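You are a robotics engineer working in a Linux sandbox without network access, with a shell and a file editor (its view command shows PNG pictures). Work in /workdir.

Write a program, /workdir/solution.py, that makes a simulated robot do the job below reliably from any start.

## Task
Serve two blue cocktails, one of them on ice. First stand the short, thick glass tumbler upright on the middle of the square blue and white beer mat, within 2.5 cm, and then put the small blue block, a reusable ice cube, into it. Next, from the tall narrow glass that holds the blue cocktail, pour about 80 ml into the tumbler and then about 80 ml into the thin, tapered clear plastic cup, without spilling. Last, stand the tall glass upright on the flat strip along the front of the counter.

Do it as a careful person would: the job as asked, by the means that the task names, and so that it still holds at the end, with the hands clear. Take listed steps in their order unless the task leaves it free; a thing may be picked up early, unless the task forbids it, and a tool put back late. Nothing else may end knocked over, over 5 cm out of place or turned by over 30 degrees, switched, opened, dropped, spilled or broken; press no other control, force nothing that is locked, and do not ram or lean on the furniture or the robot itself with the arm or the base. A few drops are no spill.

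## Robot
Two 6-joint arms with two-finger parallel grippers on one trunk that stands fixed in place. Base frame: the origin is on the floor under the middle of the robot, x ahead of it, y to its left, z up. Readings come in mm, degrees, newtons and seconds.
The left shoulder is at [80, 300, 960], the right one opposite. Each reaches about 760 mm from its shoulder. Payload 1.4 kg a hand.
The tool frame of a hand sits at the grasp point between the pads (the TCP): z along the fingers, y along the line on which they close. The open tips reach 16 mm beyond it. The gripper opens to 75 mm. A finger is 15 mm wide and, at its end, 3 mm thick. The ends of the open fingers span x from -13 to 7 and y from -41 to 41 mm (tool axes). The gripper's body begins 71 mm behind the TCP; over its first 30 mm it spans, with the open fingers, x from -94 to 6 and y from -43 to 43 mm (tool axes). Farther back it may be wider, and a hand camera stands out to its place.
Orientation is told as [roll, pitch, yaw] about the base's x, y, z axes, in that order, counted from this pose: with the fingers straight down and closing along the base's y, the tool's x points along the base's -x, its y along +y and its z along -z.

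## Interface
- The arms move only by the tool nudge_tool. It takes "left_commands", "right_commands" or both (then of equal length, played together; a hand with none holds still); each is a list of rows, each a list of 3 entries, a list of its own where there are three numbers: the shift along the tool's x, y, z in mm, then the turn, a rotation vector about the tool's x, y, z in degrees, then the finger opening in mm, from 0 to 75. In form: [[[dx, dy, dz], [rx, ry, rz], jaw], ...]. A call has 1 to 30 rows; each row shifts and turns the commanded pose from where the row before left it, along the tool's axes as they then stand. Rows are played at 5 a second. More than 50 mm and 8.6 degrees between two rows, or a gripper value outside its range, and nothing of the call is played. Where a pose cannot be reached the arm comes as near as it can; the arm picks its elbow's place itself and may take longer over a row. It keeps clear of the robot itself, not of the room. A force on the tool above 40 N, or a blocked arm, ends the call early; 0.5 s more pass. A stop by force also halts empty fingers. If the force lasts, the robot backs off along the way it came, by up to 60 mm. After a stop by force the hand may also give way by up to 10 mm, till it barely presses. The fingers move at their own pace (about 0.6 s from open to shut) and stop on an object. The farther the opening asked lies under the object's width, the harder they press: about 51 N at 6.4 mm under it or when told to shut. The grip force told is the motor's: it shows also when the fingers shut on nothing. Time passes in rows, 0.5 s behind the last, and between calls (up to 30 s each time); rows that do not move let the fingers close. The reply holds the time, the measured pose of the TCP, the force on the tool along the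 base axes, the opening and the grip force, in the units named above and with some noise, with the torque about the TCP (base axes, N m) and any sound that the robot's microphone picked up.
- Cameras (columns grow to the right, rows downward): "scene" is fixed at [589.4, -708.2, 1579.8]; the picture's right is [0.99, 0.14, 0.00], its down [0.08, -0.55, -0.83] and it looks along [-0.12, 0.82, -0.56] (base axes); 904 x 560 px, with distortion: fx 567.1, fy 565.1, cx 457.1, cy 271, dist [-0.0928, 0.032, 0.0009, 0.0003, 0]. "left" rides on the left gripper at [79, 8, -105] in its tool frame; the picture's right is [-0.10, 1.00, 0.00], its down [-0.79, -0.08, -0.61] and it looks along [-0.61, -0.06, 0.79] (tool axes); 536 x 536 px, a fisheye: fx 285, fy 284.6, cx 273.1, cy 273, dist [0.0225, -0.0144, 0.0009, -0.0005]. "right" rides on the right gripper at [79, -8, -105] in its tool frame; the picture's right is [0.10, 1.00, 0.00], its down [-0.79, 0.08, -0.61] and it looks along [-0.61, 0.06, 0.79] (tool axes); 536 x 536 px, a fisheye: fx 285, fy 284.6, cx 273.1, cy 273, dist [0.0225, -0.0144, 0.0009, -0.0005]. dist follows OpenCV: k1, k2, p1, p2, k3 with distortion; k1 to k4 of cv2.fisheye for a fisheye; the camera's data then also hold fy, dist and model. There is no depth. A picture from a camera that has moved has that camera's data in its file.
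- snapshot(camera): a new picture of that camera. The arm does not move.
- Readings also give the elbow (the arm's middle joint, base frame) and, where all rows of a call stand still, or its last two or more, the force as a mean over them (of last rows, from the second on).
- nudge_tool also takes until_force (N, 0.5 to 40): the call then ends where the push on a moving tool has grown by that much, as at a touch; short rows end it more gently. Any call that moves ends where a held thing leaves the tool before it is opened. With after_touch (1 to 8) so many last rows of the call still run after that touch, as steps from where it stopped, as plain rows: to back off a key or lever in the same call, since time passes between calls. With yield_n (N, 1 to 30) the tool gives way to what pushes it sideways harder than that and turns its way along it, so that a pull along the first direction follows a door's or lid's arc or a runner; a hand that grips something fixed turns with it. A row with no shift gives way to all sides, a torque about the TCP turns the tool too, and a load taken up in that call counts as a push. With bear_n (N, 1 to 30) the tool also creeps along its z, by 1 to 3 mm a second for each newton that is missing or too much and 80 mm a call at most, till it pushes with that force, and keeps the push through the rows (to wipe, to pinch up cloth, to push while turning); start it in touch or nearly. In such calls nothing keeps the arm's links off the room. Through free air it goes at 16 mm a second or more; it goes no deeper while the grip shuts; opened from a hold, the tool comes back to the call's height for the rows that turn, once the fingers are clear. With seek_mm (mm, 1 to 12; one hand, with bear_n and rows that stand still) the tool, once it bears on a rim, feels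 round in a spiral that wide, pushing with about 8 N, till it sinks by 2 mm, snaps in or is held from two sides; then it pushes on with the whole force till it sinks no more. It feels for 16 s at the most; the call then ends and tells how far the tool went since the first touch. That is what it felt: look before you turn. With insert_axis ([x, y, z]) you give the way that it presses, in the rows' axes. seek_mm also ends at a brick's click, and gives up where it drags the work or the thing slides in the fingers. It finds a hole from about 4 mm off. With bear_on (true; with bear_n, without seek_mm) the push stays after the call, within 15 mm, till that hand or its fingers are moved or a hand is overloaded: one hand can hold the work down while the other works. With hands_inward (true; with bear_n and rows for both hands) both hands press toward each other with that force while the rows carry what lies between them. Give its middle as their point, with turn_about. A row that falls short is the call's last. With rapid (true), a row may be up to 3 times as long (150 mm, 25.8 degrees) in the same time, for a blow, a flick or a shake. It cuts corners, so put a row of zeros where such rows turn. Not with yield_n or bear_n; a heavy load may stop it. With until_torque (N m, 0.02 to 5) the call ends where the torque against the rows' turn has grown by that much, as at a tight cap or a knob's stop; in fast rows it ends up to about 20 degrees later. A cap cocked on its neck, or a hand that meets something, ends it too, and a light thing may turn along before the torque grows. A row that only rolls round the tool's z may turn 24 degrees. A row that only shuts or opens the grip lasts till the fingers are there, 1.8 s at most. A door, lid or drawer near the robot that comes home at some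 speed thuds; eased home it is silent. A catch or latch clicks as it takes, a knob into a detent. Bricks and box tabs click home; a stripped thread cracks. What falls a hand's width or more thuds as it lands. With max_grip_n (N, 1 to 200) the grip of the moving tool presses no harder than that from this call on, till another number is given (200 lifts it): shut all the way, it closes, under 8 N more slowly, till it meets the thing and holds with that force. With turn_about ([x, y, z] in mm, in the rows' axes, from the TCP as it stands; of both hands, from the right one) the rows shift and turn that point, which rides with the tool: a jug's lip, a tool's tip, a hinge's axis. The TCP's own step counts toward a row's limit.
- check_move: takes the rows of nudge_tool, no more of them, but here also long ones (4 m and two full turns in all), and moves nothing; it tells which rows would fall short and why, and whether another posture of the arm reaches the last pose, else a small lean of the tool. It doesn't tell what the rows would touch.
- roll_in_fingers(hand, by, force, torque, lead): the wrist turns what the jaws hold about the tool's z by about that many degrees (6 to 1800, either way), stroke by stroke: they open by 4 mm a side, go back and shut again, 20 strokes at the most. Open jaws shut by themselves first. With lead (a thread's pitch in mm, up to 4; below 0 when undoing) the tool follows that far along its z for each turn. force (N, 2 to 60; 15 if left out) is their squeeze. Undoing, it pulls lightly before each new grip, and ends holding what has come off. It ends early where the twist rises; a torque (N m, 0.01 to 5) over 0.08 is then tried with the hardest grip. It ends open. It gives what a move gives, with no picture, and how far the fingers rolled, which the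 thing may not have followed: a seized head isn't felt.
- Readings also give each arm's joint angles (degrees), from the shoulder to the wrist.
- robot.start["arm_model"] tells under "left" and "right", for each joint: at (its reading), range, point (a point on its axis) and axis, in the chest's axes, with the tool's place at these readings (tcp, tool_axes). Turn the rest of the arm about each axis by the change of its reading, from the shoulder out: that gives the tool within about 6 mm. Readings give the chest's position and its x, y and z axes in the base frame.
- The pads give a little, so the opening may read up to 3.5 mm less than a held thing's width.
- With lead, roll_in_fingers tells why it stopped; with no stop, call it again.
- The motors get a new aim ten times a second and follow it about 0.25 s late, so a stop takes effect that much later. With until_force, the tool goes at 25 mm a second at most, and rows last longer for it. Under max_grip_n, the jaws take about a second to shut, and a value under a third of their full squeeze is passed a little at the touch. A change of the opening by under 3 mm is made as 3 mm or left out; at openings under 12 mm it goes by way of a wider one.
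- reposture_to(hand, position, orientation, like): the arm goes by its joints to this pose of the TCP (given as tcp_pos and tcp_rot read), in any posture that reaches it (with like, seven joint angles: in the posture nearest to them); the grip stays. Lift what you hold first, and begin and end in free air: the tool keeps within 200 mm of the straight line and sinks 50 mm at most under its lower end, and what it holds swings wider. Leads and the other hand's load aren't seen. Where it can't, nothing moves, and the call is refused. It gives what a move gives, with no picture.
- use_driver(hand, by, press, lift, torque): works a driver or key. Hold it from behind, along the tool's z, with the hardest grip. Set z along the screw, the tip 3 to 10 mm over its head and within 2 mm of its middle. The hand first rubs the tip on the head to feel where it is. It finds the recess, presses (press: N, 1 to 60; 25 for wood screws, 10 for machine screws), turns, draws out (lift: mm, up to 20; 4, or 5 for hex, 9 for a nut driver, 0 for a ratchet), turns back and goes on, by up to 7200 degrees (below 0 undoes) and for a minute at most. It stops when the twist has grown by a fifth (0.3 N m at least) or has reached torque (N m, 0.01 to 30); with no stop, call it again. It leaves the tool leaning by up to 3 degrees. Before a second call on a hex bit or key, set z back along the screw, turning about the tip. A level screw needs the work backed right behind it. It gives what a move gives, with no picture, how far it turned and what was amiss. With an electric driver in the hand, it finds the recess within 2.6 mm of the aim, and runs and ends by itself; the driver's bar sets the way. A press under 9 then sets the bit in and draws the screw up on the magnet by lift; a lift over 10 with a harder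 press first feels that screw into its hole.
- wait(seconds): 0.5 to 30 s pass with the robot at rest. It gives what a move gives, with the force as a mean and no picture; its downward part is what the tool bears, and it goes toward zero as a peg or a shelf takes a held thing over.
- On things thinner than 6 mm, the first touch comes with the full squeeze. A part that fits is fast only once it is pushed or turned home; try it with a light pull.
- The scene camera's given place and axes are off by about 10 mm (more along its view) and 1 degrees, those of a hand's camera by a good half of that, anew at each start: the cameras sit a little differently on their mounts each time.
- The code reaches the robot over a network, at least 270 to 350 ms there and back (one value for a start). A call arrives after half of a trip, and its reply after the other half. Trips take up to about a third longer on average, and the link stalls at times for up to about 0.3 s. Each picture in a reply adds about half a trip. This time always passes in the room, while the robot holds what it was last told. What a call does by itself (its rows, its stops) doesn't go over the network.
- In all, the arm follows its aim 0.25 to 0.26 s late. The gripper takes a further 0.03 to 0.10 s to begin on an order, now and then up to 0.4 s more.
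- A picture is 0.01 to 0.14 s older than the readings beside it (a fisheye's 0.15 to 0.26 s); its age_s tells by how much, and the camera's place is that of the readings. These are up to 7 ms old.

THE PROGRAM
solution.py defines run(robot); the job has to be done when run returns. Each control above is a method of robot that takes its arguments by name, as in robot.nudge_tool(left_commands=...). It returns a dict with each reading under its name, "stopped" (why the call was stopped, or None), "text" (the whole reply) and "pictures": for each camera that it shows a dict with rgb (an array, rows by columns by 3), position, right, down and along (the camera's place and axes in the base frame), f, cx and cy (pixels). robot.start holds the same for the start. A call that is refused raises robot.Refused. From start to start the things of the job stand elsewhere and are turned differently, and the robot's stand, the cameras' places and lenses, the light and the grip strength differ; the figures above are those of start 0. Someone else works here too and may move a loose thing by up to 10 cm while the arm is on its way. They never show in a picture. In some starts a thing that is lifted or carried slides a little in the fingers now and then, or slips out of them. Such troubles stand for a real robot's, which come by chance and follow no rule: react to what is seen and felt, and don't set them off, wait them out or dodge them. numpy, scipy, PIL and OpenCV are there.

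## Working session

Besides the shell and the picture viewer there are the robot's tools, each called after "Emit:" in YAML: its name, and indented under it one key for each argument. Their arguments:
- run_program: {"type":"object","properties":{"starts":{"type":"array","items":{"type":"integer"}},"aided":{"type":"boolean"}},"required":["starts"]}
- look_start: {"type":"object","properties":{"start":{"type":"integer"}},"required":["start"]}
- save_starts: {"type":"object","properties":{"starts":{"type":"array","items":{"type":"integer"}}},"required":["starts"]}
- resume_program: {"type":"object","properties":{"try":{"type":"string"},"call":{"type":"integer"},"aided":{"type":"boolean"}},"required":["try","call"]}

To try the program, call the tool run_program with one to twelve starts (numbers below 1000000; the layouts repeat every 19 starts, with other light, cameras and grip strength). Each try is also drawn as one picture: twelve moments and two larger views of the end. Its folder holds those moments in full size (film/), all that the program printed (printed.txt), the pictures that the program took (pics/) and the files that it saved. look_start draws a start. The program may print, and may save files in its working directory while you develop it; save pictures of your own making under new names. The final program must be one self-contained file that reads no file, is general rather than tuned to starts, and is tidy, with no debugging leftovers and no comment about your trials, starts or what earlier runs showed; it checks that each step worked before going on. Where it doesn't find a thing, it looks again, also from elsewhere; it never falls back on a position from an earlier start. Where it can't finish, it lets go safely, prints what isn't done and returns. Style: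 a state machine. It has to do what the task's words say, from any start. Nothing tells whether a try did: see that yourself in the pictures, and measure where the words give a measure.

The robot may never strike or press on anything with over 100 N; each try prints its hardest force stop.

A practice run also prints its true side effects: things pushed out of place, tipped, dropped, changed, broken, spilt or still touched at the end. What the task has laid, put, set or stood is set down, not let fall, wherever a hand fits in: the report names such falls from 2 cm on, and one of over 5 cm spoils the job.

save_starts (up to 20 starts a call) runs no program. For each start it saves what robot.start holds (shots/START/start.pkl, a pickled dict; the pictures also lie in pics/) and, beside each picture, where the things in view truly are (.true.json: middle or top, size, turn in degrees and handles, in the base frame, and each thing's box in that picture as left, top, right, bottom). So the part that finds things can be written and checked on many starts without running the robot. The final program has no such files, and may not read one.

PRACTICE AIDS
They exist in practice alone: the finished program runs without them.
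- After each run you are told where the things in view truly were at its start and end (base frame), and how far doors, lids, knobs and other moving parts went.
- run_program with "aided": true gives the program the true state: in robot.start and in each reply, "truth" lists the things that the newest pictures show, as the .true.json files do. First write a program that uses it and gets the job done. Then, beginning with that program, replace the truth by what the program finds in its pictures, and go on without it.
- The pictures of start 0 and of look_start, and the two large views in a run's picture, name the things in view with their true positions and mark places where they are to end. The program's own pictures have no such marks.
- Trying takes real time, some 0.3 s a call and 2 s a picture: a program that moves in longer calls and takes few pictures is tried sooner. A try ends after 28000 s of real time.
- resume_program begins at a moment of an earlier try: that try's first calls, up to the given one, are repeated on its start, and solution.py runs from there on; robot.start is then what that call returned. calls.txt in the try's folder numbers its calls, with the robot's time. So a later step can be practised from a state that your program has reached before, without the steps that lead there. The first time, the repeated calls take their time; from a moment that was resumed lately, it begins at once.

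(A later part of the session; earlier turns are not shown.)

Emit:
run_program:
  starts: [0]
  aided: true

```text
start 0: the program ran to its end; ended at 63 s after 32 calls; force stops 0; side effects: spilled 6 ml or g; spoon glass is still touched; something was spilt; picture: runs/004_start0/film.png
truly, at the start (base frame, mm): tumbler middle [488.0, 273.0, 946.0], turned -110.0 degrees; beer mat middle [515.0, -81.0, 901.0], turned 162.0 degrees; small block middle [526.0, 64.0, 922.0], turned 73.0 degrees; tall glass middle [598.0, -195.0, 975.0], turned -97.0 degrees; plastic cup middle [700.0, -205.0, 933.0], turned -90.0 degrees; counter front strip top [510.0, 200.0, 900.0], turned -90.0 degrees; third lane key middle [403.0, 286.0, 775.0], slid to -0.0 (shut 0.0, open 5.0); fifth lane key middle [403.0, -205.0, 775.0], slid to -0.0 (shut 0.0, open 5.0); sixth lane key middle [403.0, -448.0, 775.0], slid to -0.0 (shut 0.0, open 5.0); second lane key middle [403.0, 521.0, 775.0], slid to -0.0 (shut 0.0, open 5.0); fourth lane key middle [403.0, 43.0, 775.0], slid to -0.0 (shut 0.0, open 5.0); fifth cup carrier middle [701.0, -205.0, 886.0], slid to 334.8 (shut 0.0, open 335.0)
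truly, at the end (base frame, mm): tumbler middle [488.0, 273.0, 946.0], turned -110.0 degrees; beer mat middle [515.0, -81.0, 901.0], turned 162.0 degrees; small block middle [526.0, 64.0, 922.0], turned 73.0 degrees; tall glass middle [710.0, -306.0, 977.0], turned -91.0 degrees; plastic cup middle [708.0, -200.0, 935.0], turned -89.0 degrees; counter front strip top [510.0, 200.0, 900.0], turned -90.0 degrees; fifth cup carrier middle [702.0, -205.0, 886.0], slid to 334.3 (shut 0.0, open 335.0); sixth cup carrier middle [1076.0, -405.0, 886.0], slid to 0.0 (shut 0.0, open 377.0)
truly, parts that move: third lane key slides from 0 (shut) to 5 (open) mm: -0 at the start, -0 to -0 on the way, -0 at the end; fifth lane key slides from 0 (shut) to 5 (open) mm: -0 at the start, -0 to -0 on the way, -0 at the end; sixth lane key slides from 0 (shut) to 5 (open) mm: -0 at the start, -0 to -0 on the way, -0 at the end; second lane key slides from 0 (shut) to 5 (open) mm: -0 at the start, -0 to -0 on the way, -0 at the end; fourth lane key slides from 0 (shut) to 5 (open) mm: -0 at the start, -0 to -0 on the way, -0 at the end; fifth cup carrier slides from 0 (shut) to 335 (open) mm: 334.8 at the start, 334.3 to 334.8 on the way, 334.3 at the end; sixth cup carrier slides from 0 (shut) to 377 (open) mm: 0 at the start, 0 to 0 on the way, 0 at the end
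. -60.  11.] err [-1.2 -2.8  1.6] [ 0.4 -0.4 -0.4] F [-4.8, -1.2, -1.6] w 75.0
right t 17.9 cmd [ 603.9 -193.9  985. ] [  0. -60.  11.] err [-1.6 -1.   1.7] [ 0.2 -0.5 -0.1] F [-3.4, -0.7, 0.4] w 61.2
right t 19.6 cmd [ 603.9 -193.9 1010. ] [  0. -60.  11.] err [ -9.4  -2.1 -21. ] [-0.5  3.6 -0. ] F [-4.9, -1.6, -4.2] w 61.2
{'name': 'tall glass', 'centre': [590.0, -199.0, 976.0], 'size': [64.0, 62.0, 150.0], 'yaw': -96.0, 'tilt': 3, 'foot_top_z': [899.0, 1053.0]}
right t 25.0 cmd [ 722.8 -300.1 1011.7] [  0. -60.  11.] err [ -8.5  -3.7 -22.4] [ 0.   4.5 -0.2] F [-18.3, -0.3, -5.8] w 61.2
right t 29.3 cmd [ 719.7 -284.2 1005.8] [-67.2 -33.8  64. ] err [ -2.9  -7.7 -17. ] [ 0.9  2.7 -0.9] F [6.5, -0.2, 1.4] w 61.2
{'name': 'tall glass', 'centre': [715.0, -303.0, 979.0], 'size': [64.0, 62.0, 150.0], 'yaw': -101.0, 'tilt': 49, 'foot_top_z': [900.0, 1057.0]}
right t 32.6 cmd [ 720.  -285.4 1000.6] [-71.4 -29.   66.1] err [ -4.4 -12.8 -10.3] [ 0.1  2.3 -1.8] F [-2.6, -2.5, -0.9] w 61.0
{'name': 'tall glass', 'centre': [714.0, -310.0, 982.0], 'size': [64.0, 62.0, 150.0], 'yaw': -105.0, 'tilt': 56, 'foot_top_z': [907.0, 1056.0]}
right t 38.8 cmd [ 720.  -285.8  997.4] [-73.9 -25.7  67.3] err [-4.  -6.4 -4.4] [ 0.9  1.9 -1.1] F [-4.7, -1.8, 2.0] w 61.0
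{'name': 'tall glass', 'centre': [715.0, -304.0, 986.0], 'size': [64.0, 62.0, 150.0], 'yaw': -107.0, 'tilt': 59, 'foot_top_z': [913.0, 1058.0]}
right t 45.0 cmd [ 720.  -285.9  999.8] [-76.3 -22.3  68.3] err [-3.4 -2.2 -3.8] [ 1.2  1.8 -0.2] F [0.4, -0.4, 3.6] w 60.6
{'name': 'tall glass', 'centre': [715.0, -300.0, 989.0], 'size': [64.0, 62.0, 150.0], 'yaw': -105.0, 'tilt': 64, 'foot_top_z': [922.0, 1056.0]}
right t 51.1 cmd [ 720.  -285.6 1002.3] [-78.6 -18.9  69.1] err [-3.4 -1.9 -3.3] [ 1.3  1.9 -0.3] F [-3.0, -2.2, 1.6] w 60.6
{'name': 'tall glass', 'centre': [716.0, -300.0, 993.0], 'size': [64.0, 62.0, 150.0], 'yaw': -109.0, 'tilt': 68, 'foot_top_z': [929.0, 1056.0]}
{'name': 'tall glass', 'centre': [716.0, -300.0, 992.0], 'size': [64.0, 62.0, 150.0], 'yaw': -108.0, 'tilt': 68, 'foot_top_z': [929.0, 1055.0]} {'name': 'plastic cup', 'centre': [703.0, -208.0, 939.0], 'size': [82.0, 80.0, 75.0], 'yaw': -82.0, 'tilt': 16, 'foot_top_z': [887.0, 991.0]}
right t 61.1 cmd [ 722.8 -300.1 1011.7] [  0. -60.  11.] err [ -8.   -2.8 -20.4] [-0.9  3.9 -0.5] F [-14.9, 2.2, -7.3] w 60.6
{'name': 'tall glass', 'centre': [710.0, -306.0, 977.0], 'size': [64.0, 62.0, 150.0], 'yaw': -91.0, 'tilt': 4, 'foot_top_z': [899.0, 1055.0]}
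```

```bash
cd /workdir; d=$(ls -d runs/* | tail -1); python3 dev/mont.py 4 0.9 $(ls $d/pics/*.png | grep -v 000_ | grep -v scene)
```

```text
(no output)
```

View /tmp/a.png

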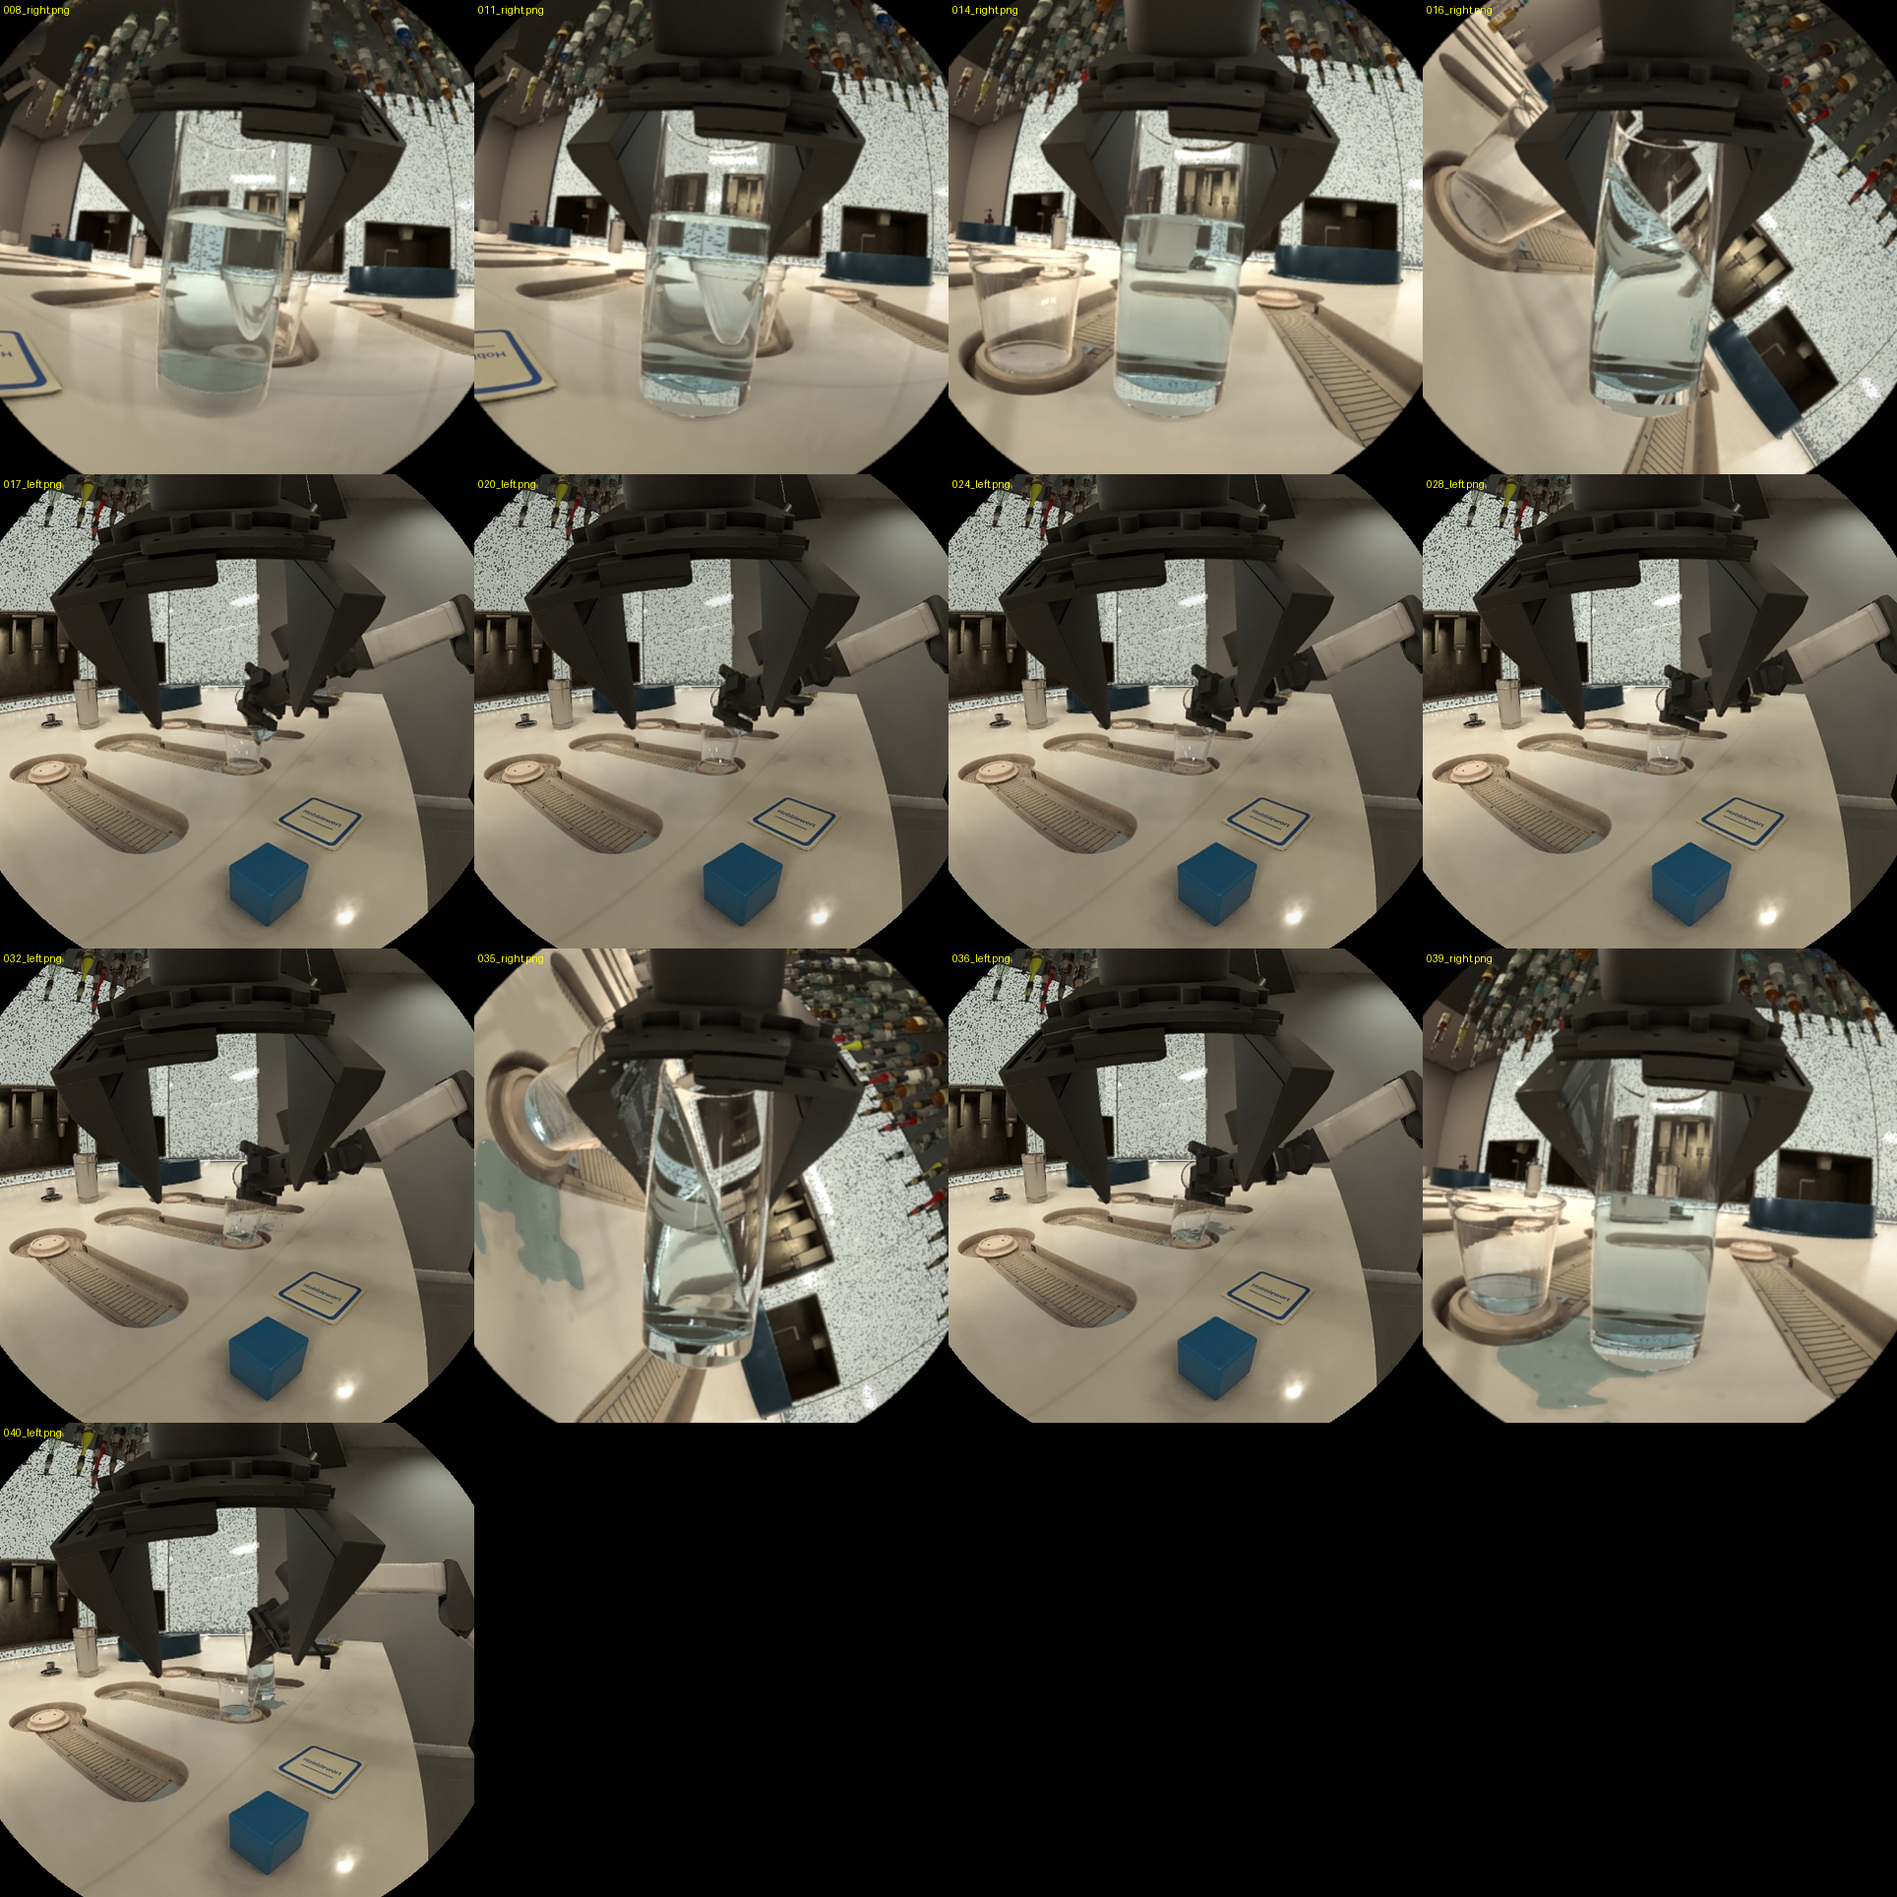

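```bash
cd /workdir; d=runs/004_start0; head -8 $d/printed.txt; ls -l --time-style=full-iso $d | cut -c20-; python3 - <<'E'
import pickle
log=pickle.load(open('/workdir/runs/004_start0/log.pkl','rb'))
for i,r in enumerate(log):
    if 'time' in r: print(i,r['time'],r['stopped'],r['left_tcp_pos'],r['right_joint angles'],r['right_gripper_force'],[k for k in r if k not in log[0]])
print(log[2]['text'])
print(log[-4]['text'])
E
python3 dev/mont.py 2 1.7 $d/pics/0{14,35,39}_right.png $d/pics/036_left.png
```

```text
right t 3.1 cmd [ 330. -300. 1100.] [ -0. -40.   0.] err [-1.4  0.1  1.9] [0.1 0.5 0.1] F [-0.5, -0.4, 0.3] w 75.0
left t 10.3 cmd [ 640.  -20. 1030.] [  0. -50. -70.] err [-94.1 106.2  44.5] [ 6.9  3.8 16.7] F [0.4, -0.3, 0.2] w 75.0
right t 13.3 cmd [ 529.3 -208.4  985. ] [  0. -60.  11.] err [-1. -3.  2.] [ 0.3  0.2 -0.5] F [-1.4, -0.8, 2.6] w 75.0
right t 15.8 cmd [ 603.9 -193.9  985. ] [  0. -60.  11.] err [-1.2 -2.8  1.6] [ 0.4 -0.4 -0.4] F [-4.8, -1.2, -1.6] w 75.0
right t 17.9 cmd [ 603.9 -193.9  985. ] [  0. -60.  11.] err [-1.6 -1.   1.7] [ 0.2 -0.5 -0.1] F [-3.4, -0.7, 0.4] w 61.2
right t 19.6 cmd [ 603.9 -193.9 1010. ] [  0. -60.  11.] err [ -9.4  -2.1 -21. ] [-0.5  3.6 -0. ] F [-4.9, -1.6, -4.2] w 61.2
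{'name': 'tall glass', 'centre': [590.0, -199.0, 976.0], 'size': [64.0, 62.0, 150.0], 'yaw': -96.0, 'tilt': 3, 'foot_top_z': [899.0, 1053.0]}
right t 25.0 cmd [ 722.8 -300.1 1011.7] [  0. -60.  11.] err [ -8.5  -3.7 -22.4] [ 0.   4.5 -0.2] F [-18.3, -0.3, -5.8] w 61.2

agent     609 1970-01-01 00:00:00.000000000 +0000 calls.txt
agent    4096 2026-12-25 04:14:08.964288370 +0000 film
agent 1360179 1970-01-01 00:00:00.000000000 +0000 film.png
agent   93122 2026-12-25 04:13:23.713763016 +0000 log.pkl
agent    4096 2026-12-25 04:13:23.692967101 +0000 pics
agent    2898 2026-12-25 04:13:12.977350506 +0000 printed.txt
agent    5643 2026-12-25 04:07:32.501331529 +0000 solution.py
0 0.0 None [306.1, 301.8, 884.6] [-0.3, 8.0, 0.0, 118.3, 53.5, 89.7, -0.2] 0.0 []
1 3.1 None [306.1, 302.0, 884.6] [-0.1, -21.6, 0.0, 99.5, 62.6, 89.9, 0.0] 0.0 ["right joints allow a turn about the tool's z of"]
2 9.0 None [525.1, 98.7, 1097.0] [0.0, -21.6, 0.0, 99.6, 62.6, 89.9, 0.0] 0.0 ['left hand out of reach, approached as far as the arm can', "left joints allow a turn about the tool's z of"]
3 10.3 None [545.9, 86.2, 1074.5] [0.0, -21.6, 0.0, 99.6, 62.6, 89.9, 0.0] 0.0 ['left hand out of reach, approached as far as the arm can', "left joints allow a turn about the tool's z of"]
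4 13.3 None [546.3, 85.1, 1074.7] [10.7, 6.6, 0.0, 114.9, -1.4, 90.0, 0.4] 0.0 ["right joints allow a turn about the tool's z of"]
5 15.8 None [546.2, 84.9, 1074.6] [10.7, 22.3, 0.0, 95.4, 1.7, 90.0, 0.4] 0.0 ["right joints allow a turn about the tool's z of"]
7 17.9 None [546.3, 84.9, 1074.6] [10.9, 22.3, 0.0, 95.4, 1.7, 90.0, 0.2] 51.6 ['left_mean force', 'right_mean force', "right joints allow a turn about the tool's z of"]
8 19.6 None [546.3, 84.8, 1074.5] [11.0, 22.5, 0.0, 91.7, 9.5, 90.0, 0.2] 51.2 ["right joints allow a turn about the tool's z of"]
10 25.0 None [546.3, 84.9, 1074.4] [-2.8, 55.7, 0.0, 35.9, 33.6, 78.4, -7.1] 51.2 ["right joints allow a turn about the tool's z of"]
12 29.3 None [546.3, 84.7, 1074.2] [8.3, 46.7, 0.0, 65.6, 0.8, 110.4, -45.2] 50.7 ["right joints allow a turn about the tool's z of"]
15 32.6 None [546.3, 84.7, 1074.0] [8.9, 46.6, 0.0, 69.0, -5.2, 113.9, -51.7] 50.8 ["right joints allow a turn about the tool's z of"]
17 37.1 None [546.4, 84.8, 1073.9] [8.9, 46.6, 0.0, 69.0, -5.2, 113.9, -51.7] 50.3 ['left_mean force', 'right_mean force']
18 38.8 None [546.4, 84.7, 1073.9] [9.7, 46.6, 0.0, 70.6, -8.9, 115.1, -55.1] 50.7 ["right joints allow a turn about the tool's z of"]
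20 43.3 None [546.4, 84.7, 1073.8] [9.7, 46.6, 0.0, 70.7, -8.9, 115.1, -55.1] 50.7 ['left_mean force', 'right_mean force']
21 45.0 None [546.5, 84.7, 1073.7] [10.4, 46.7, 0.0, 72.0, -12.2, 115.9, -59.1] 48.5 ["right joints allow a turn about the tool's z of"]
23 49.4 None [546.5, 84.7, 1073.6] [10.4, 46.7, 0.0, 72.1, -12.2, 115.9, -59.1] 48.9 ['left_mean force', 'right_mean force']
24 51.1 None [546.5, 84.6, 1073.6] [10.8, 47.0, 0.0, 72.9, -15.2, 117.4, -63.2] 48.2 ["right joints allow a turn about the tool's z of"]
26 55.6 None [546.5, 84.6, 1073.5] [10.9, 47.0, 0.0, 73.0, -15.2, 117.4, -63.2] 48.7 ['left_mean force', 'right_mean force']
29 61.1 None [546.6, 84.3, 1073.4] [-2.5, 55.0, 0.0, 37.0, 32.7, 79.3, -7.5] 48.8 ["right joints allow a turn about the tool's z of"]
time: 9.0
left_tcp_pos: [525.1, 98.7, 1097.0]
left_tcp_rot: [0.8, -40.7, -51.3]
left_contact_force: [-4.1, 1.6, -2.2]
left_torque: [-0.02, -0.05, 0.05]
left_grip_width: 75.0
left_gripper_force: 0.1
left_joint angles: [19.1, 43.4, 0.0, 21.1, 79.1, 70.4, -25.4]
left_elbow: [250.0, 233.8, 1151.9]
left hand out of reach, approached as far as the arm can: row 25 (row 25: the arm can't take that pose from this posture; short by 25.0 mm and 4.0 degrees)
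right_tcp_pos: [328.7, -299.8, 1101.8]
right_tcp_rot: [0.1, -39.5, 0.0]
right_contact_force: [0.2, -0.8, 0.8]
right_torque: [0.0, 0.04, 0.0]
right_grip_width: 75.0
right_gripper_force: 0.0
right_joint angles: [0.0, -21.6, 0.0, 99.6, 62.6, 89.9, 0.0]
right_elbow: [-17.0, -300.0, 1205.1]
left joints allow a turn about the tool's z of: [90.0, 0.0]
chest position: [-0.1, -0.0, 960.1]
chest axes: [[1.0, 0.0, 0.0], [0.0, 1.0, 0.0], [0.0, 0.0, 1.0]]
time: 61.1
left_tcp_pos: [546.6, 84.3, 1073.4]
left_tcp_rot: [0.0, -42.3, -53.5]
left_contact_force: [-0.3, -0.4, 1.3]
left_torque: [0.04, 0.03, 0.06]
left_grip_width: 75.0
left_gripper_force: 0.2
left_joint angles: [19.1, 49.4, 0.0, 16.8, 76.9, 67.7, -26.9]
left_elbow: [268.0, 227.9, 1132.0]
right_tcp_pos: [714.8, -302.9, 991.3]
right_tcp_rot: [-0.3, -56.0, 10.8]
right_contact_force: [-14.9, 2.2, -7.3]
right_torque: [-0.09, -0.2, -0.01]
right_grip_width: 60.6
right_gripper_force: 48.8
right_joint angles: [-2.5, 55.0, 0.0, 37.0, 32.7, 79.3, -7.5]
right_elbow: [295.9, -310.0, 1111.2]
right joints allow a turn about the tool's z of: [120.0, -110.0]
chest position: [0.0, -0.0, 960.1]
chest axes: [[1.0, 0.0, -0.0001], [0.0, 1.0, 0.0], [0.0001, 0.0, 1.0]]
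```

View /tmp/a.png

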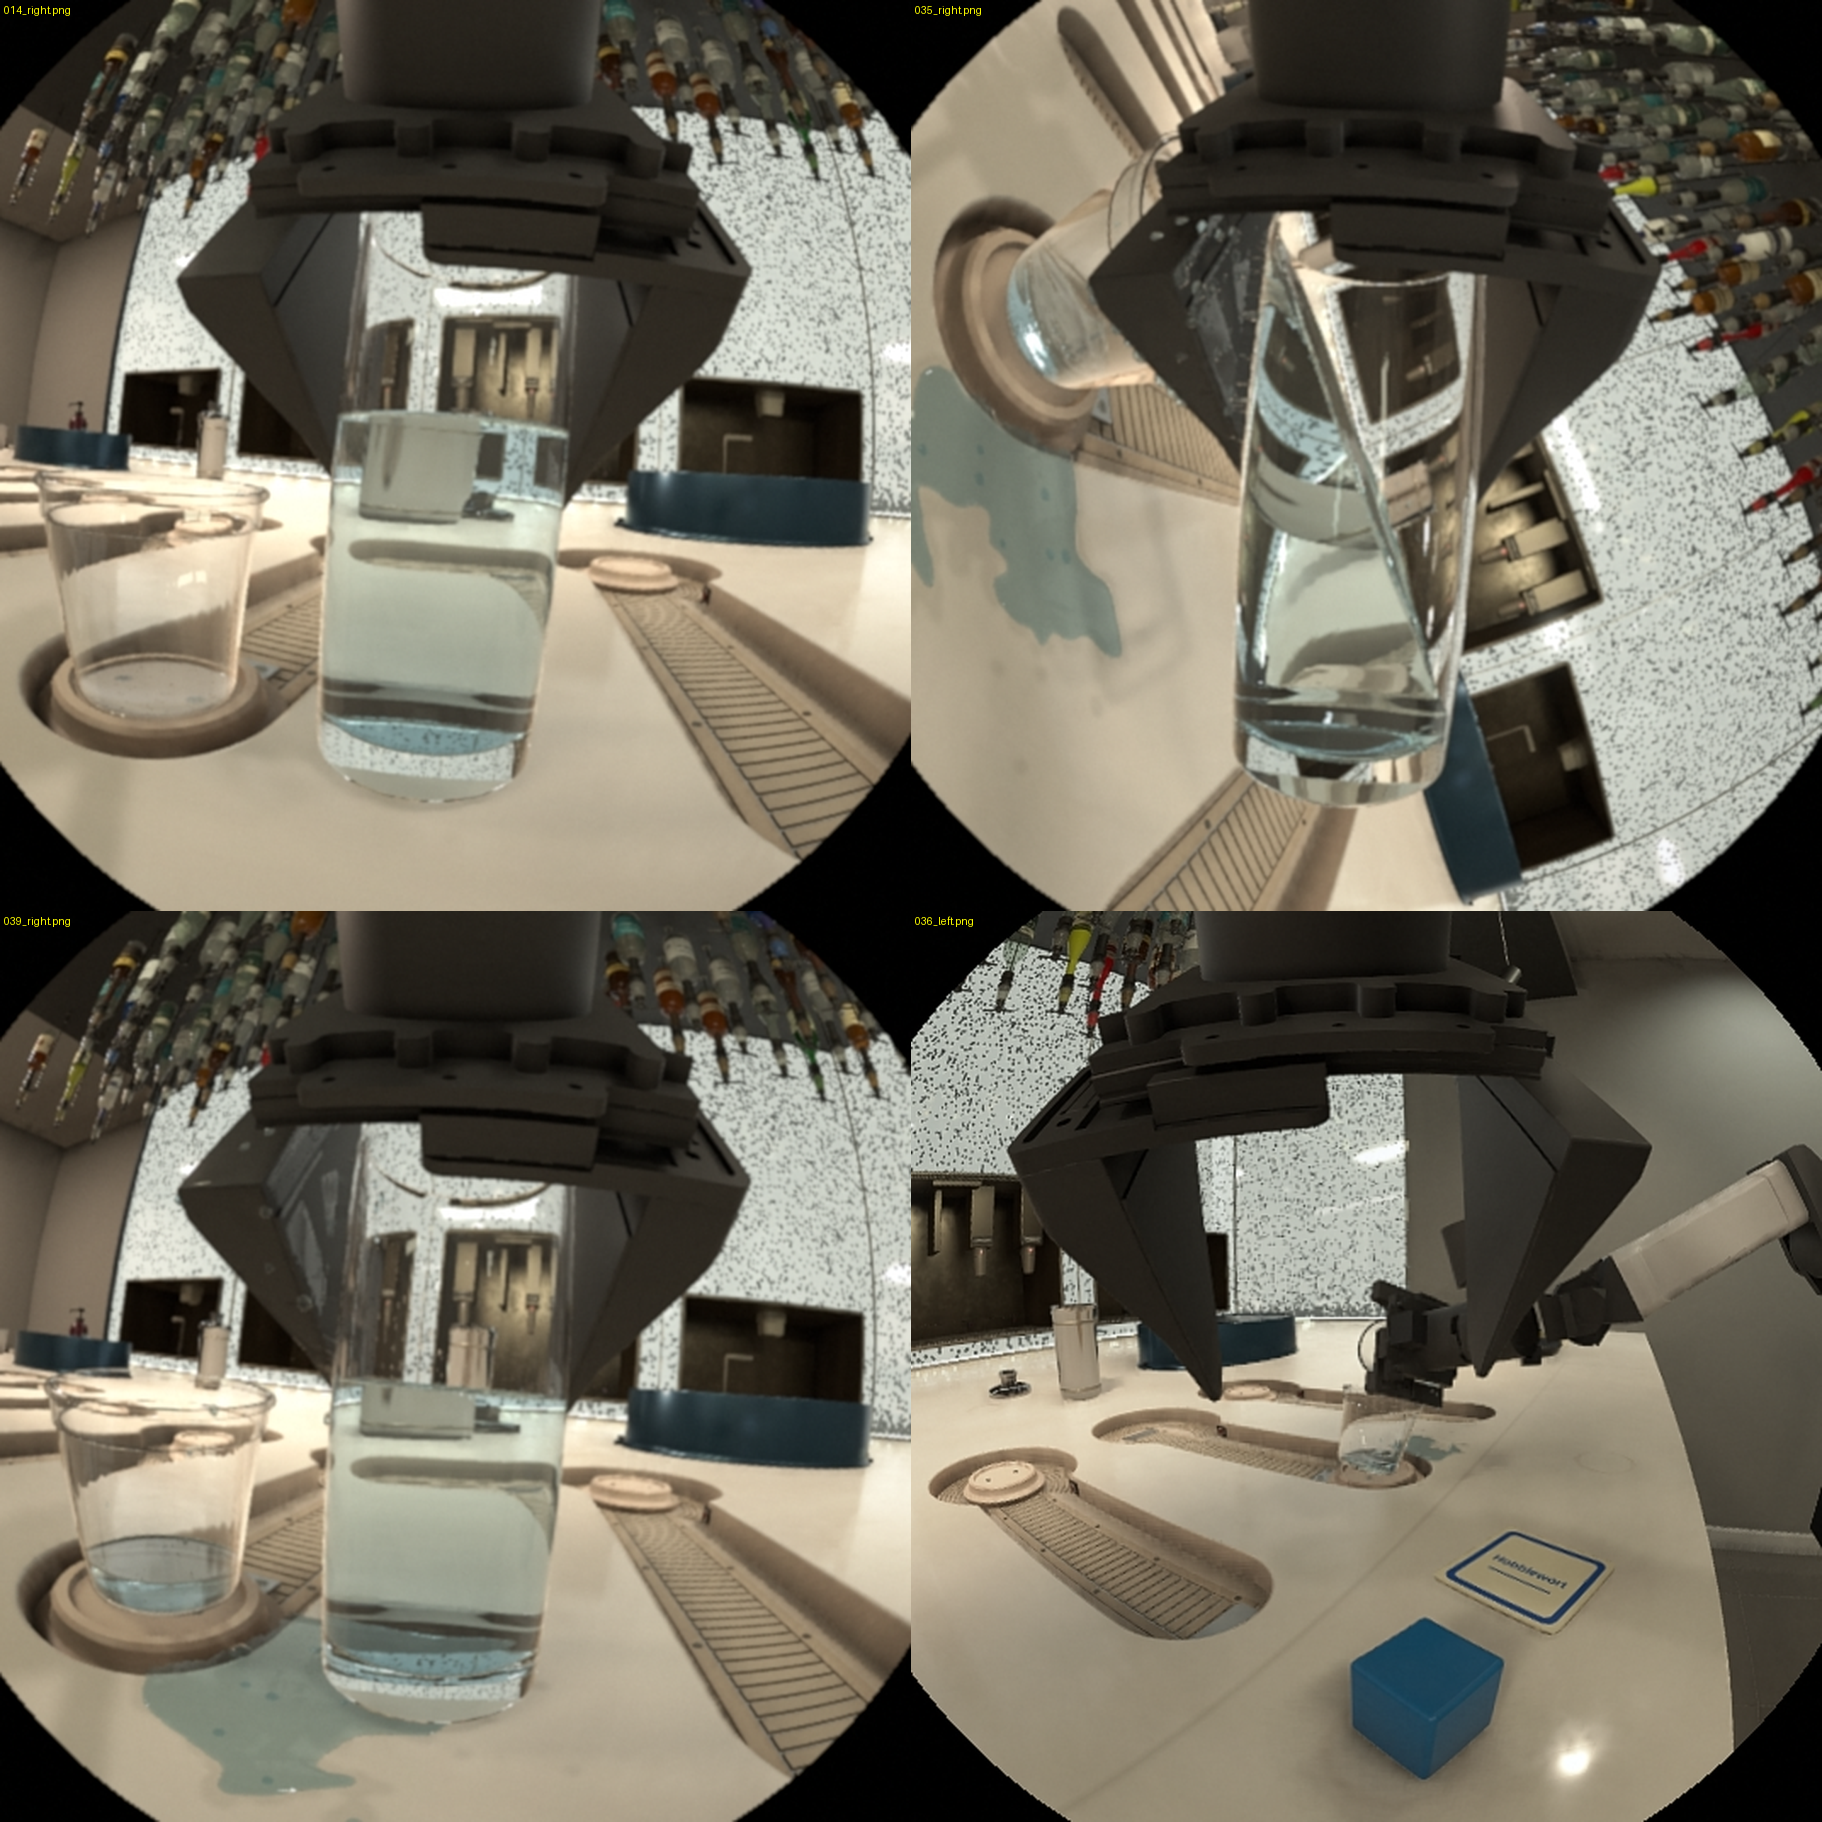

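```bash
cd /workdir; cat > /tmp/t.py <<'E'
import sys; sys.path.insert(0,'/workdir/dev')
from cam import *
log,P=runpics('/workdir/runs/003_start0')
ims=[]
for i in (0,1,2):
    im=load(P[i]['file'])['rgb']
    im=(255*(im/255.)**0.5).astype(np.uint8)[220:500,70:500]
    S=2.2
    im=cv2.resize(im,None,fx=S,fy=S,interpolation=cv2.INTER_CUBIC)
    for x in range(80,500,20): cv2.putText(im,str(x),(int((x-70+.5)*S)-10,12),0,0.35,(255,0,0),1); cv2.line(im,(int((x-70+.5)*S),14),(int((x-70+.5)*S),24),(255,0,0))
    for y in range(240,500,20): cv2.putText(im,str(y),(0,int((y-220+.5)*S)+4),0,0.35,(255,0,0),1); cv2.line(im,(24,int((y-220+.5)*S)),(34,int((y-220+.5)*S)),(255,0,0))
    ims.append(im); print(P[i]['last']['left_grip_width'])
im=load('/workdir/runs/002_start0/pics/018_left.png')['rgb'][::-1,::-1]
im=(255*(im/255.)**0.5).astype(np.uint8)[180:400,280:536]
ims.append(cv2.resize(im,None,fx=2.8,fy=2.8,interpolation=cv2.INTER_CUBIC))
save(ims,2)
# FK vs readings, stiffness
log=pickle.load(open('/workdir/runs/004_start0/log.pkl','rb'))
A=Arm(log[0]['arm_model']['right'],np.array([0,0,960.]))
np.set_printoptions(precision=2,suppress=True,linewidth=200)
for r in log:
    if 'time' not in r: continue
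    q=np.radians(np.array(r['right_joint angles'])[A.idx]); p,R,PP,AA=A.fk(q,True)
    J=np.vstack([np.cross(AA,p-PP).T/1000,AA.T])
    tau=J.T@np.r_[r['right_contact_force'],r['right_torque']]
    print(r['time'],p-r['right_tcp_pos'],np.degrees(Rot.from_matrix(R@rpy2R(r['right_tcp_rot']).T).as_rotvec()),tau)
    if r['time'] in(19.6,25.0,15.8):
        c={19.6:[603.9,-193.9,1010],25.0:[722.8,-300.1,1011.7],15.8:[603.9,-193.9,985]}[r['time']]
        qc,_=A.ik(np.array(c),rpy2R([0,-60,11]),q); print('   dq',np.degrees(q-qc),'K',tau/(q-qc))
E
python3 /tmp/t.py
```

```text
75.0
40.0
10.0
0.0 [ 0.26 -0.26 -0.14] [-0.    0.01 -0.1 ] [-0.17 -0.05 -0.02  0.02  0.13 -0.03]
3.1 [ 0.13 -0.26  0.13] [-0.    0.01 -0.1 ] [-0.11 -0.12 -0.02  0.1   0.06 -0.01]
9.0 [-0.15  0.11 -0.37] [-0.    0.11 -0.  ] [-0.21 -0.13 -0.26 -0.1   0.13 -0.04]
10.3 [-0.05  0.11 -0.27] [-0.    0.11 -0.  ] [-0.5  -0.22 -0.6  -0.33  0.3  -0.11]
13.3 [-0.25  0.17 -0.21] [ 0.04  0.02 -0.02] [-0.29 -1.09 -0.61 -0.1   0.11  0.01]
15.8 [ 0.34 -0.37  0.55] [ 0.02 -0.09 -0.11] [-0.15  0.66  1.71  1.02  0.06 -0.05]
   dq [-0.35 -0.66  0.88 -0.81 -0.04  0.38] K [ 24.34 -57.72 111.4  -72.03 -87.78  -8.2 ]
17.9 [ 0.4  -0.42  0.45] [ 0.04 -0.09 -0.06] [ 0.02 -0.37  0.52  0.4  -0.06  0.03]
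19.6 [ 0.03  0.07 -0.78] [-0.02  0.11 -0.06] [-0.34  1.87  2.69  1.42  0.08 -0.01]
   dq [-0.05  0.59  1.49  1.62 -0.04  0.18] K [ 413.06  180.59  103.54   50.07 -124.93   -4.52]
25.0 [ 0.22 -0.05 -0.34] [-0.04 -0.01  0.01] [-0.18  3.01  4.46  4.   -0.21  0.07]
   dq [-0.33  1.54 -0.82  3.79  0.04 -0.27] K [  30.48  112.24 -312.54   60.41 -322.77  -14.37]
29.3 [-0.24 -0.42  0.29] [ 0.01 -0.05 -0.08] [-0.07 -0.46 -1.35 -0.76 -0.55  0.11]
32.6 [-0.21  0.74 -0.21] [-0.03  0.09  0.11] [-1.45  0.63  0.99  0.62  0.25  0.14]
37.1 [-0.01  0.44  0.09] [ 0.02 -0.04  0.06] [-0.77 -0.13 -0.63 -0.39 -0.13  0.12]
38.8 [ 0.02 -0.32  0.08] [ 0.02 -0.    0.02] [-0.95 -1.18  0.09  0.3   0.34  0.15]
43.3 [-0.14 -0.37 -0.38] [-0.    0.09  0.02] [-0.31 -0.58 -0.67 -0.24 -0.22  0.13]
45.0 [-0.05  0.28 -0.53] [0.03 0.07 0.02] [-0.06 -1.94 -1.31 -0.41 -0.2   0.07]
49.4 [-0.    0.13 -0.59] [-0.02  0.09 -0.02] [-0.44 -0.66 -0.4  -0.09 -0.03  0.14]
51.1 [ 0.   -0.59  0.01] [-0.01  0.03 -0.05] [-1.26 -0.85  0.06  0.21  0.36  0.13]
55.6 [-0.26  0.21 -0.25] [0.03 0.   0.02] [-0.36 -0.94 -0.26  0.05  0.06  0.14]
61.1 [ 0.05 -0.42 -0.17] [ 0.02  0.02 -0.01] [ 1.38  3.96  4.65  3.62 -0.41  0.12]
```

View /tmp/a.png

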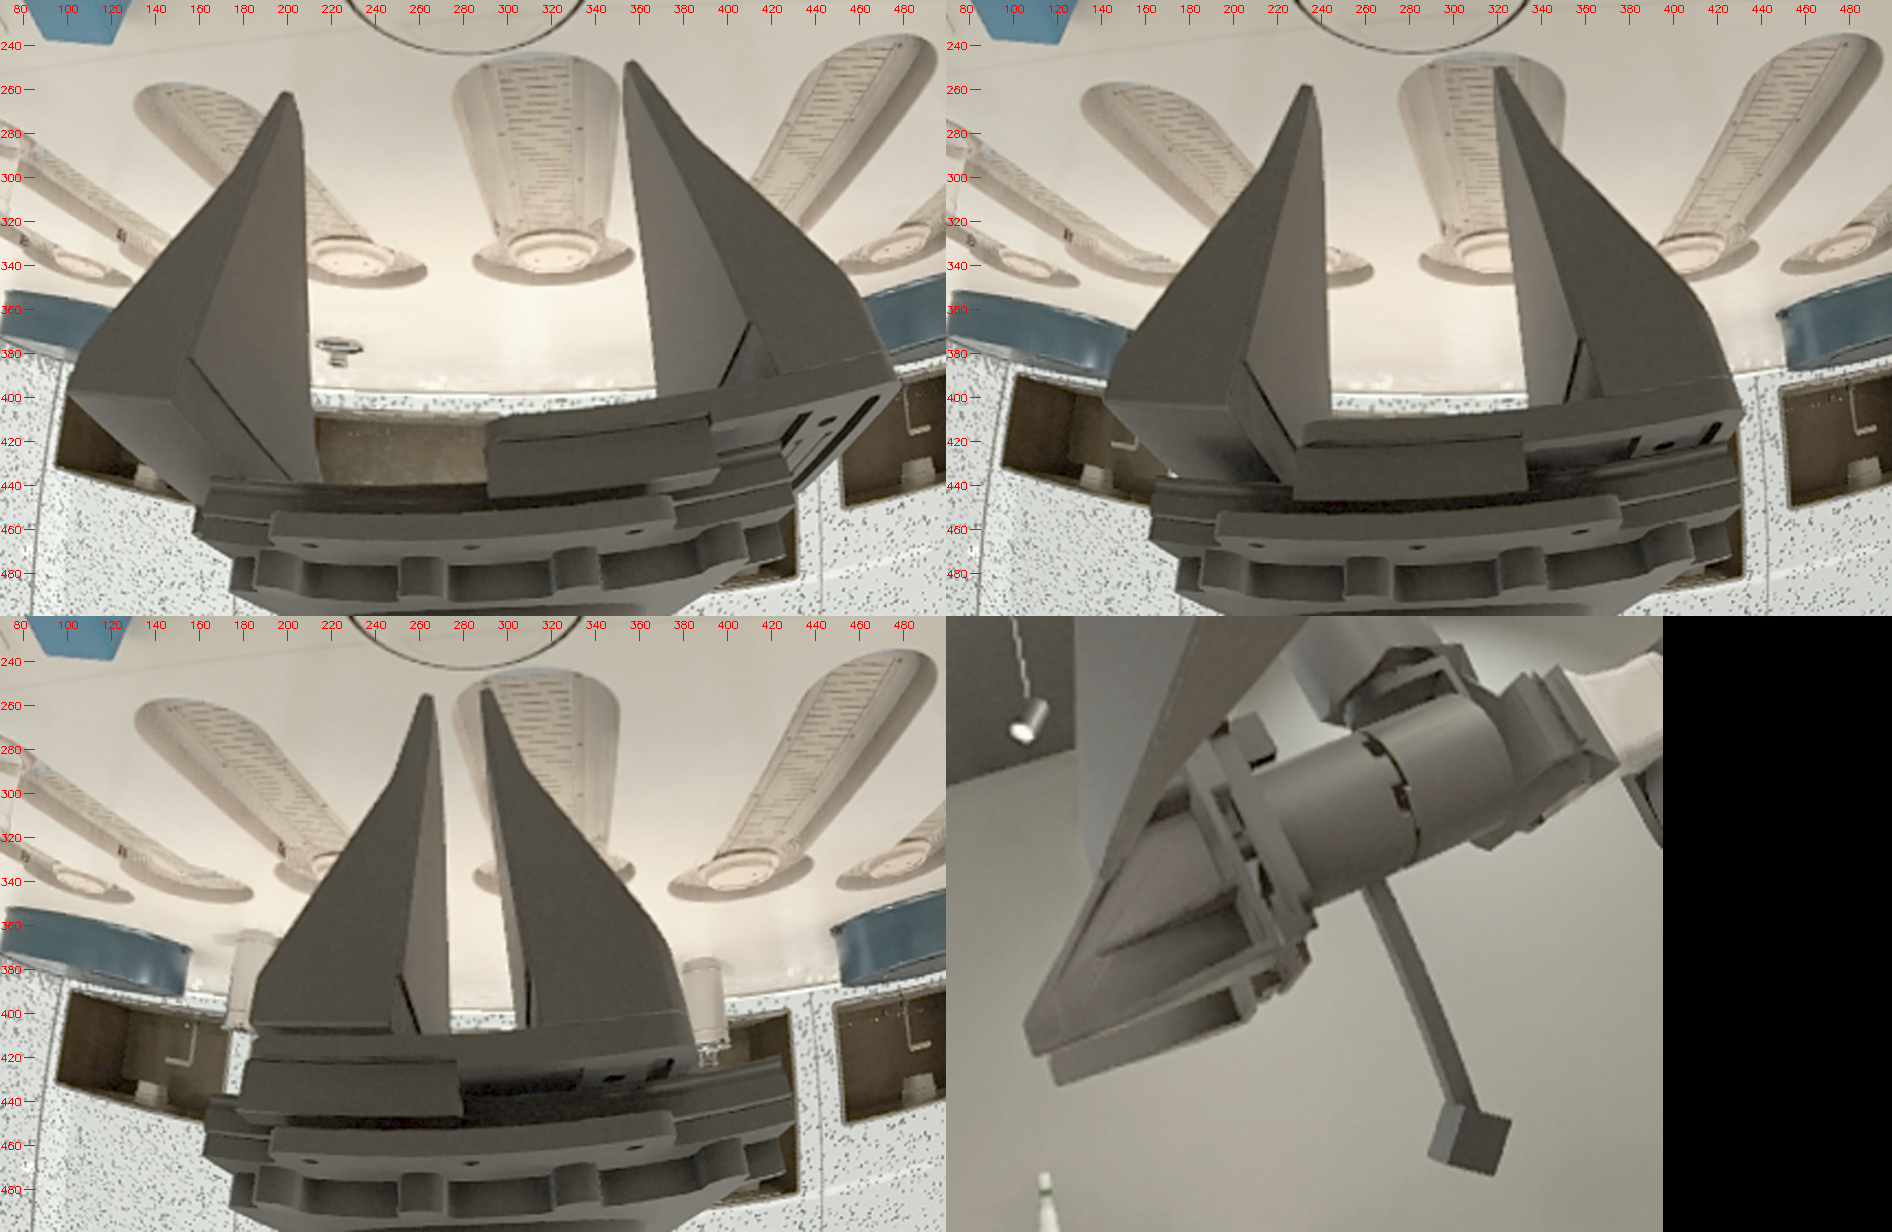

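```bash
cd /workdir; cat > /tmp/t.py <<'E'
import sys; sys.path.insert(0,'/workdir/dev')
from cam import *
from scipy.optimize import least_squares
np.set_printoptions(precision=1,suppress=True,linewidth=200)
log,P=runpics('/workdir/runs/003_start0')
c=Cam(load(P[0]['file'])); l=P[0]['last']
Rt=rpy2R(l['left_tcp_rot']); pt=np.array(l['left_tcp_pos'])
c.p=Rt.T@(c.p-pt); c.R=Rt.T@c.R
print(c.p,c.R.T*100)
def px(k,x,y): 
    ox,oy=[(0,0),(946,0),(0,616)][k]
    return [70+(x-ox)/2.2-.5,220+(y-oy)/2.2-.5]
pts={'A tip':(-1,[(288,92),(1307,85),(428,694)]),
'A outer base':(-1,[(68,391),(1105,400),(252,1024)]),
'A inner base':(-1,[(171,399),(1228,404),(391,1025)]),
'A shoulder':(-1,[(80,360),(1113,362),(259,975)]),
'A kink':(-1,[(245,163),(1270,157),(396,770)]),
'A farkink':(-1,[(302,130),(1320,125),(440,735)]),
'A pad corner':(-1,[(190,357),(1244,361),(402,975)]),
'B tip':(1,[(631,61),(1500,68),(486,689)]),
'B outer base':(1,[(902,378),(1743,412),(695,1055)]),
'B shoulder':(1,[(851,278),(1704,305),(670,947)]),
'B kink':(1,[(688,140),(1545,147),(528,767)]),
'B pad corner':(1,[(750,322),(1582,340),(527,967)]),
}
for n,(sg,o) in pts.items():
    uv=np.array([px(k,*o[k]) for k in range(3)])
    f=lambda X:(c.proj(np.array([X+[0,sg*j/2,0] for j in(75,40,10)]))-uv).ravel()
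    r=least_squares(f,np.array([0.,0,-20])); print(n,r.x,r.fun)
E
python3 /tmp/t.py
```

```text
[  78.7    8.9 -104.4] [[ -9.8  99.5   0. ]
 [-78.7  -7.7 -61.2]
 [-60.9  -6.   79.1]]
A tip [ 1.3  1.7 10.9] [-0.2 -0.3  0.3 -0.2 -0.1  0.5]
A outer base [  2.  -21.  -67.1] [-0.1 -0.3  0.2  0.5 -0.1 -0.2]
A inner base [  2.9  -1.2 -67. ] [-0.2  0.2  0.3  0.9 -0.2 -1. ]
A shoulder [  2.1 -21.4 -60.1] [-0.2 -2.8  0.8 -0.3 -0.5  2.8]
A kink [-2.4 -4.6 -9.2] [ 0.   0.1 -0.   0.4 -0.  -0.5]
A farkink [-8.   3.4  7.9] [-0.1  0.   0.3 -0.2 -0.1  0.2]
A pad corner [  2.7  -0.  -59.5] [-0.1  0.1  0.2 -0.2 -0.1  0.1]
B tip [ 2.2  4.7 10.2] [ 0.   0.4 -0.1 -0.3  0.  -0.2]
B outer base [  3.   27.3 -74.5] [ 0.5  3.   0.7  0.  -0.8 -2.8]
B shoulder [ -0.9  29.  -54.2] [ 0.8  5.   0.5  0.6 -0.9 -5.2]
B kink [ -2.1  11.3 -12.4] [-0.7 -0.4  1.4 -0.3 -0.7  0.7]
B pad corner [  2.9   7.3 -59.3] [ 0.4  0.5 -0.6 -0.2  0.2 -0.3]
```

```bash
cd /workdir; cat > /tmp/t.py <<'E'
import sys; sys.path.insert(0,'/workdir/dev')
from cam import *
log,P=runpics('/workdir/runs/003_start0')
def crop(i,x0,y0,w,h,S):
    im=load(P[i]['file'])['rgb'][::-1,::-1][y0:y0+h,x0:x0+w]
    im=cv2.normalize(im,None,0,255,cv2.NORM_MINMAX)
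    return cv2.resize(im,(int(w*S),int(h*S)-1),interpolation=cv2.INTER_CUBIC)
c=Cam(load(P[6]['file']))
g=np.mgrid[-60:60:0.2,-60:60.2:0.2].transpose(1,2,0)
Rz=rv([0,0,np.radians(162)])
X=np.array([515,-81,902])+np.dstack([g,np.zeros(g.shape[:2])])@Rz.T
uv=c.proj(X).astype(np.float32)
mat=cv2.remap(c.rgb,uv,None,cv2.INTER_CUBIC)
save([crop(0,175,275,160,170,3.8),crop(3,235,275,180,210,3.2),crop(4,165,290,160,190,3.4),crop(5,190,270,140,140,4.4),mat,crop(9,160,290,160,160,4)],3)
E
python3 /tmp/t.py
```

```text
(no output)
```

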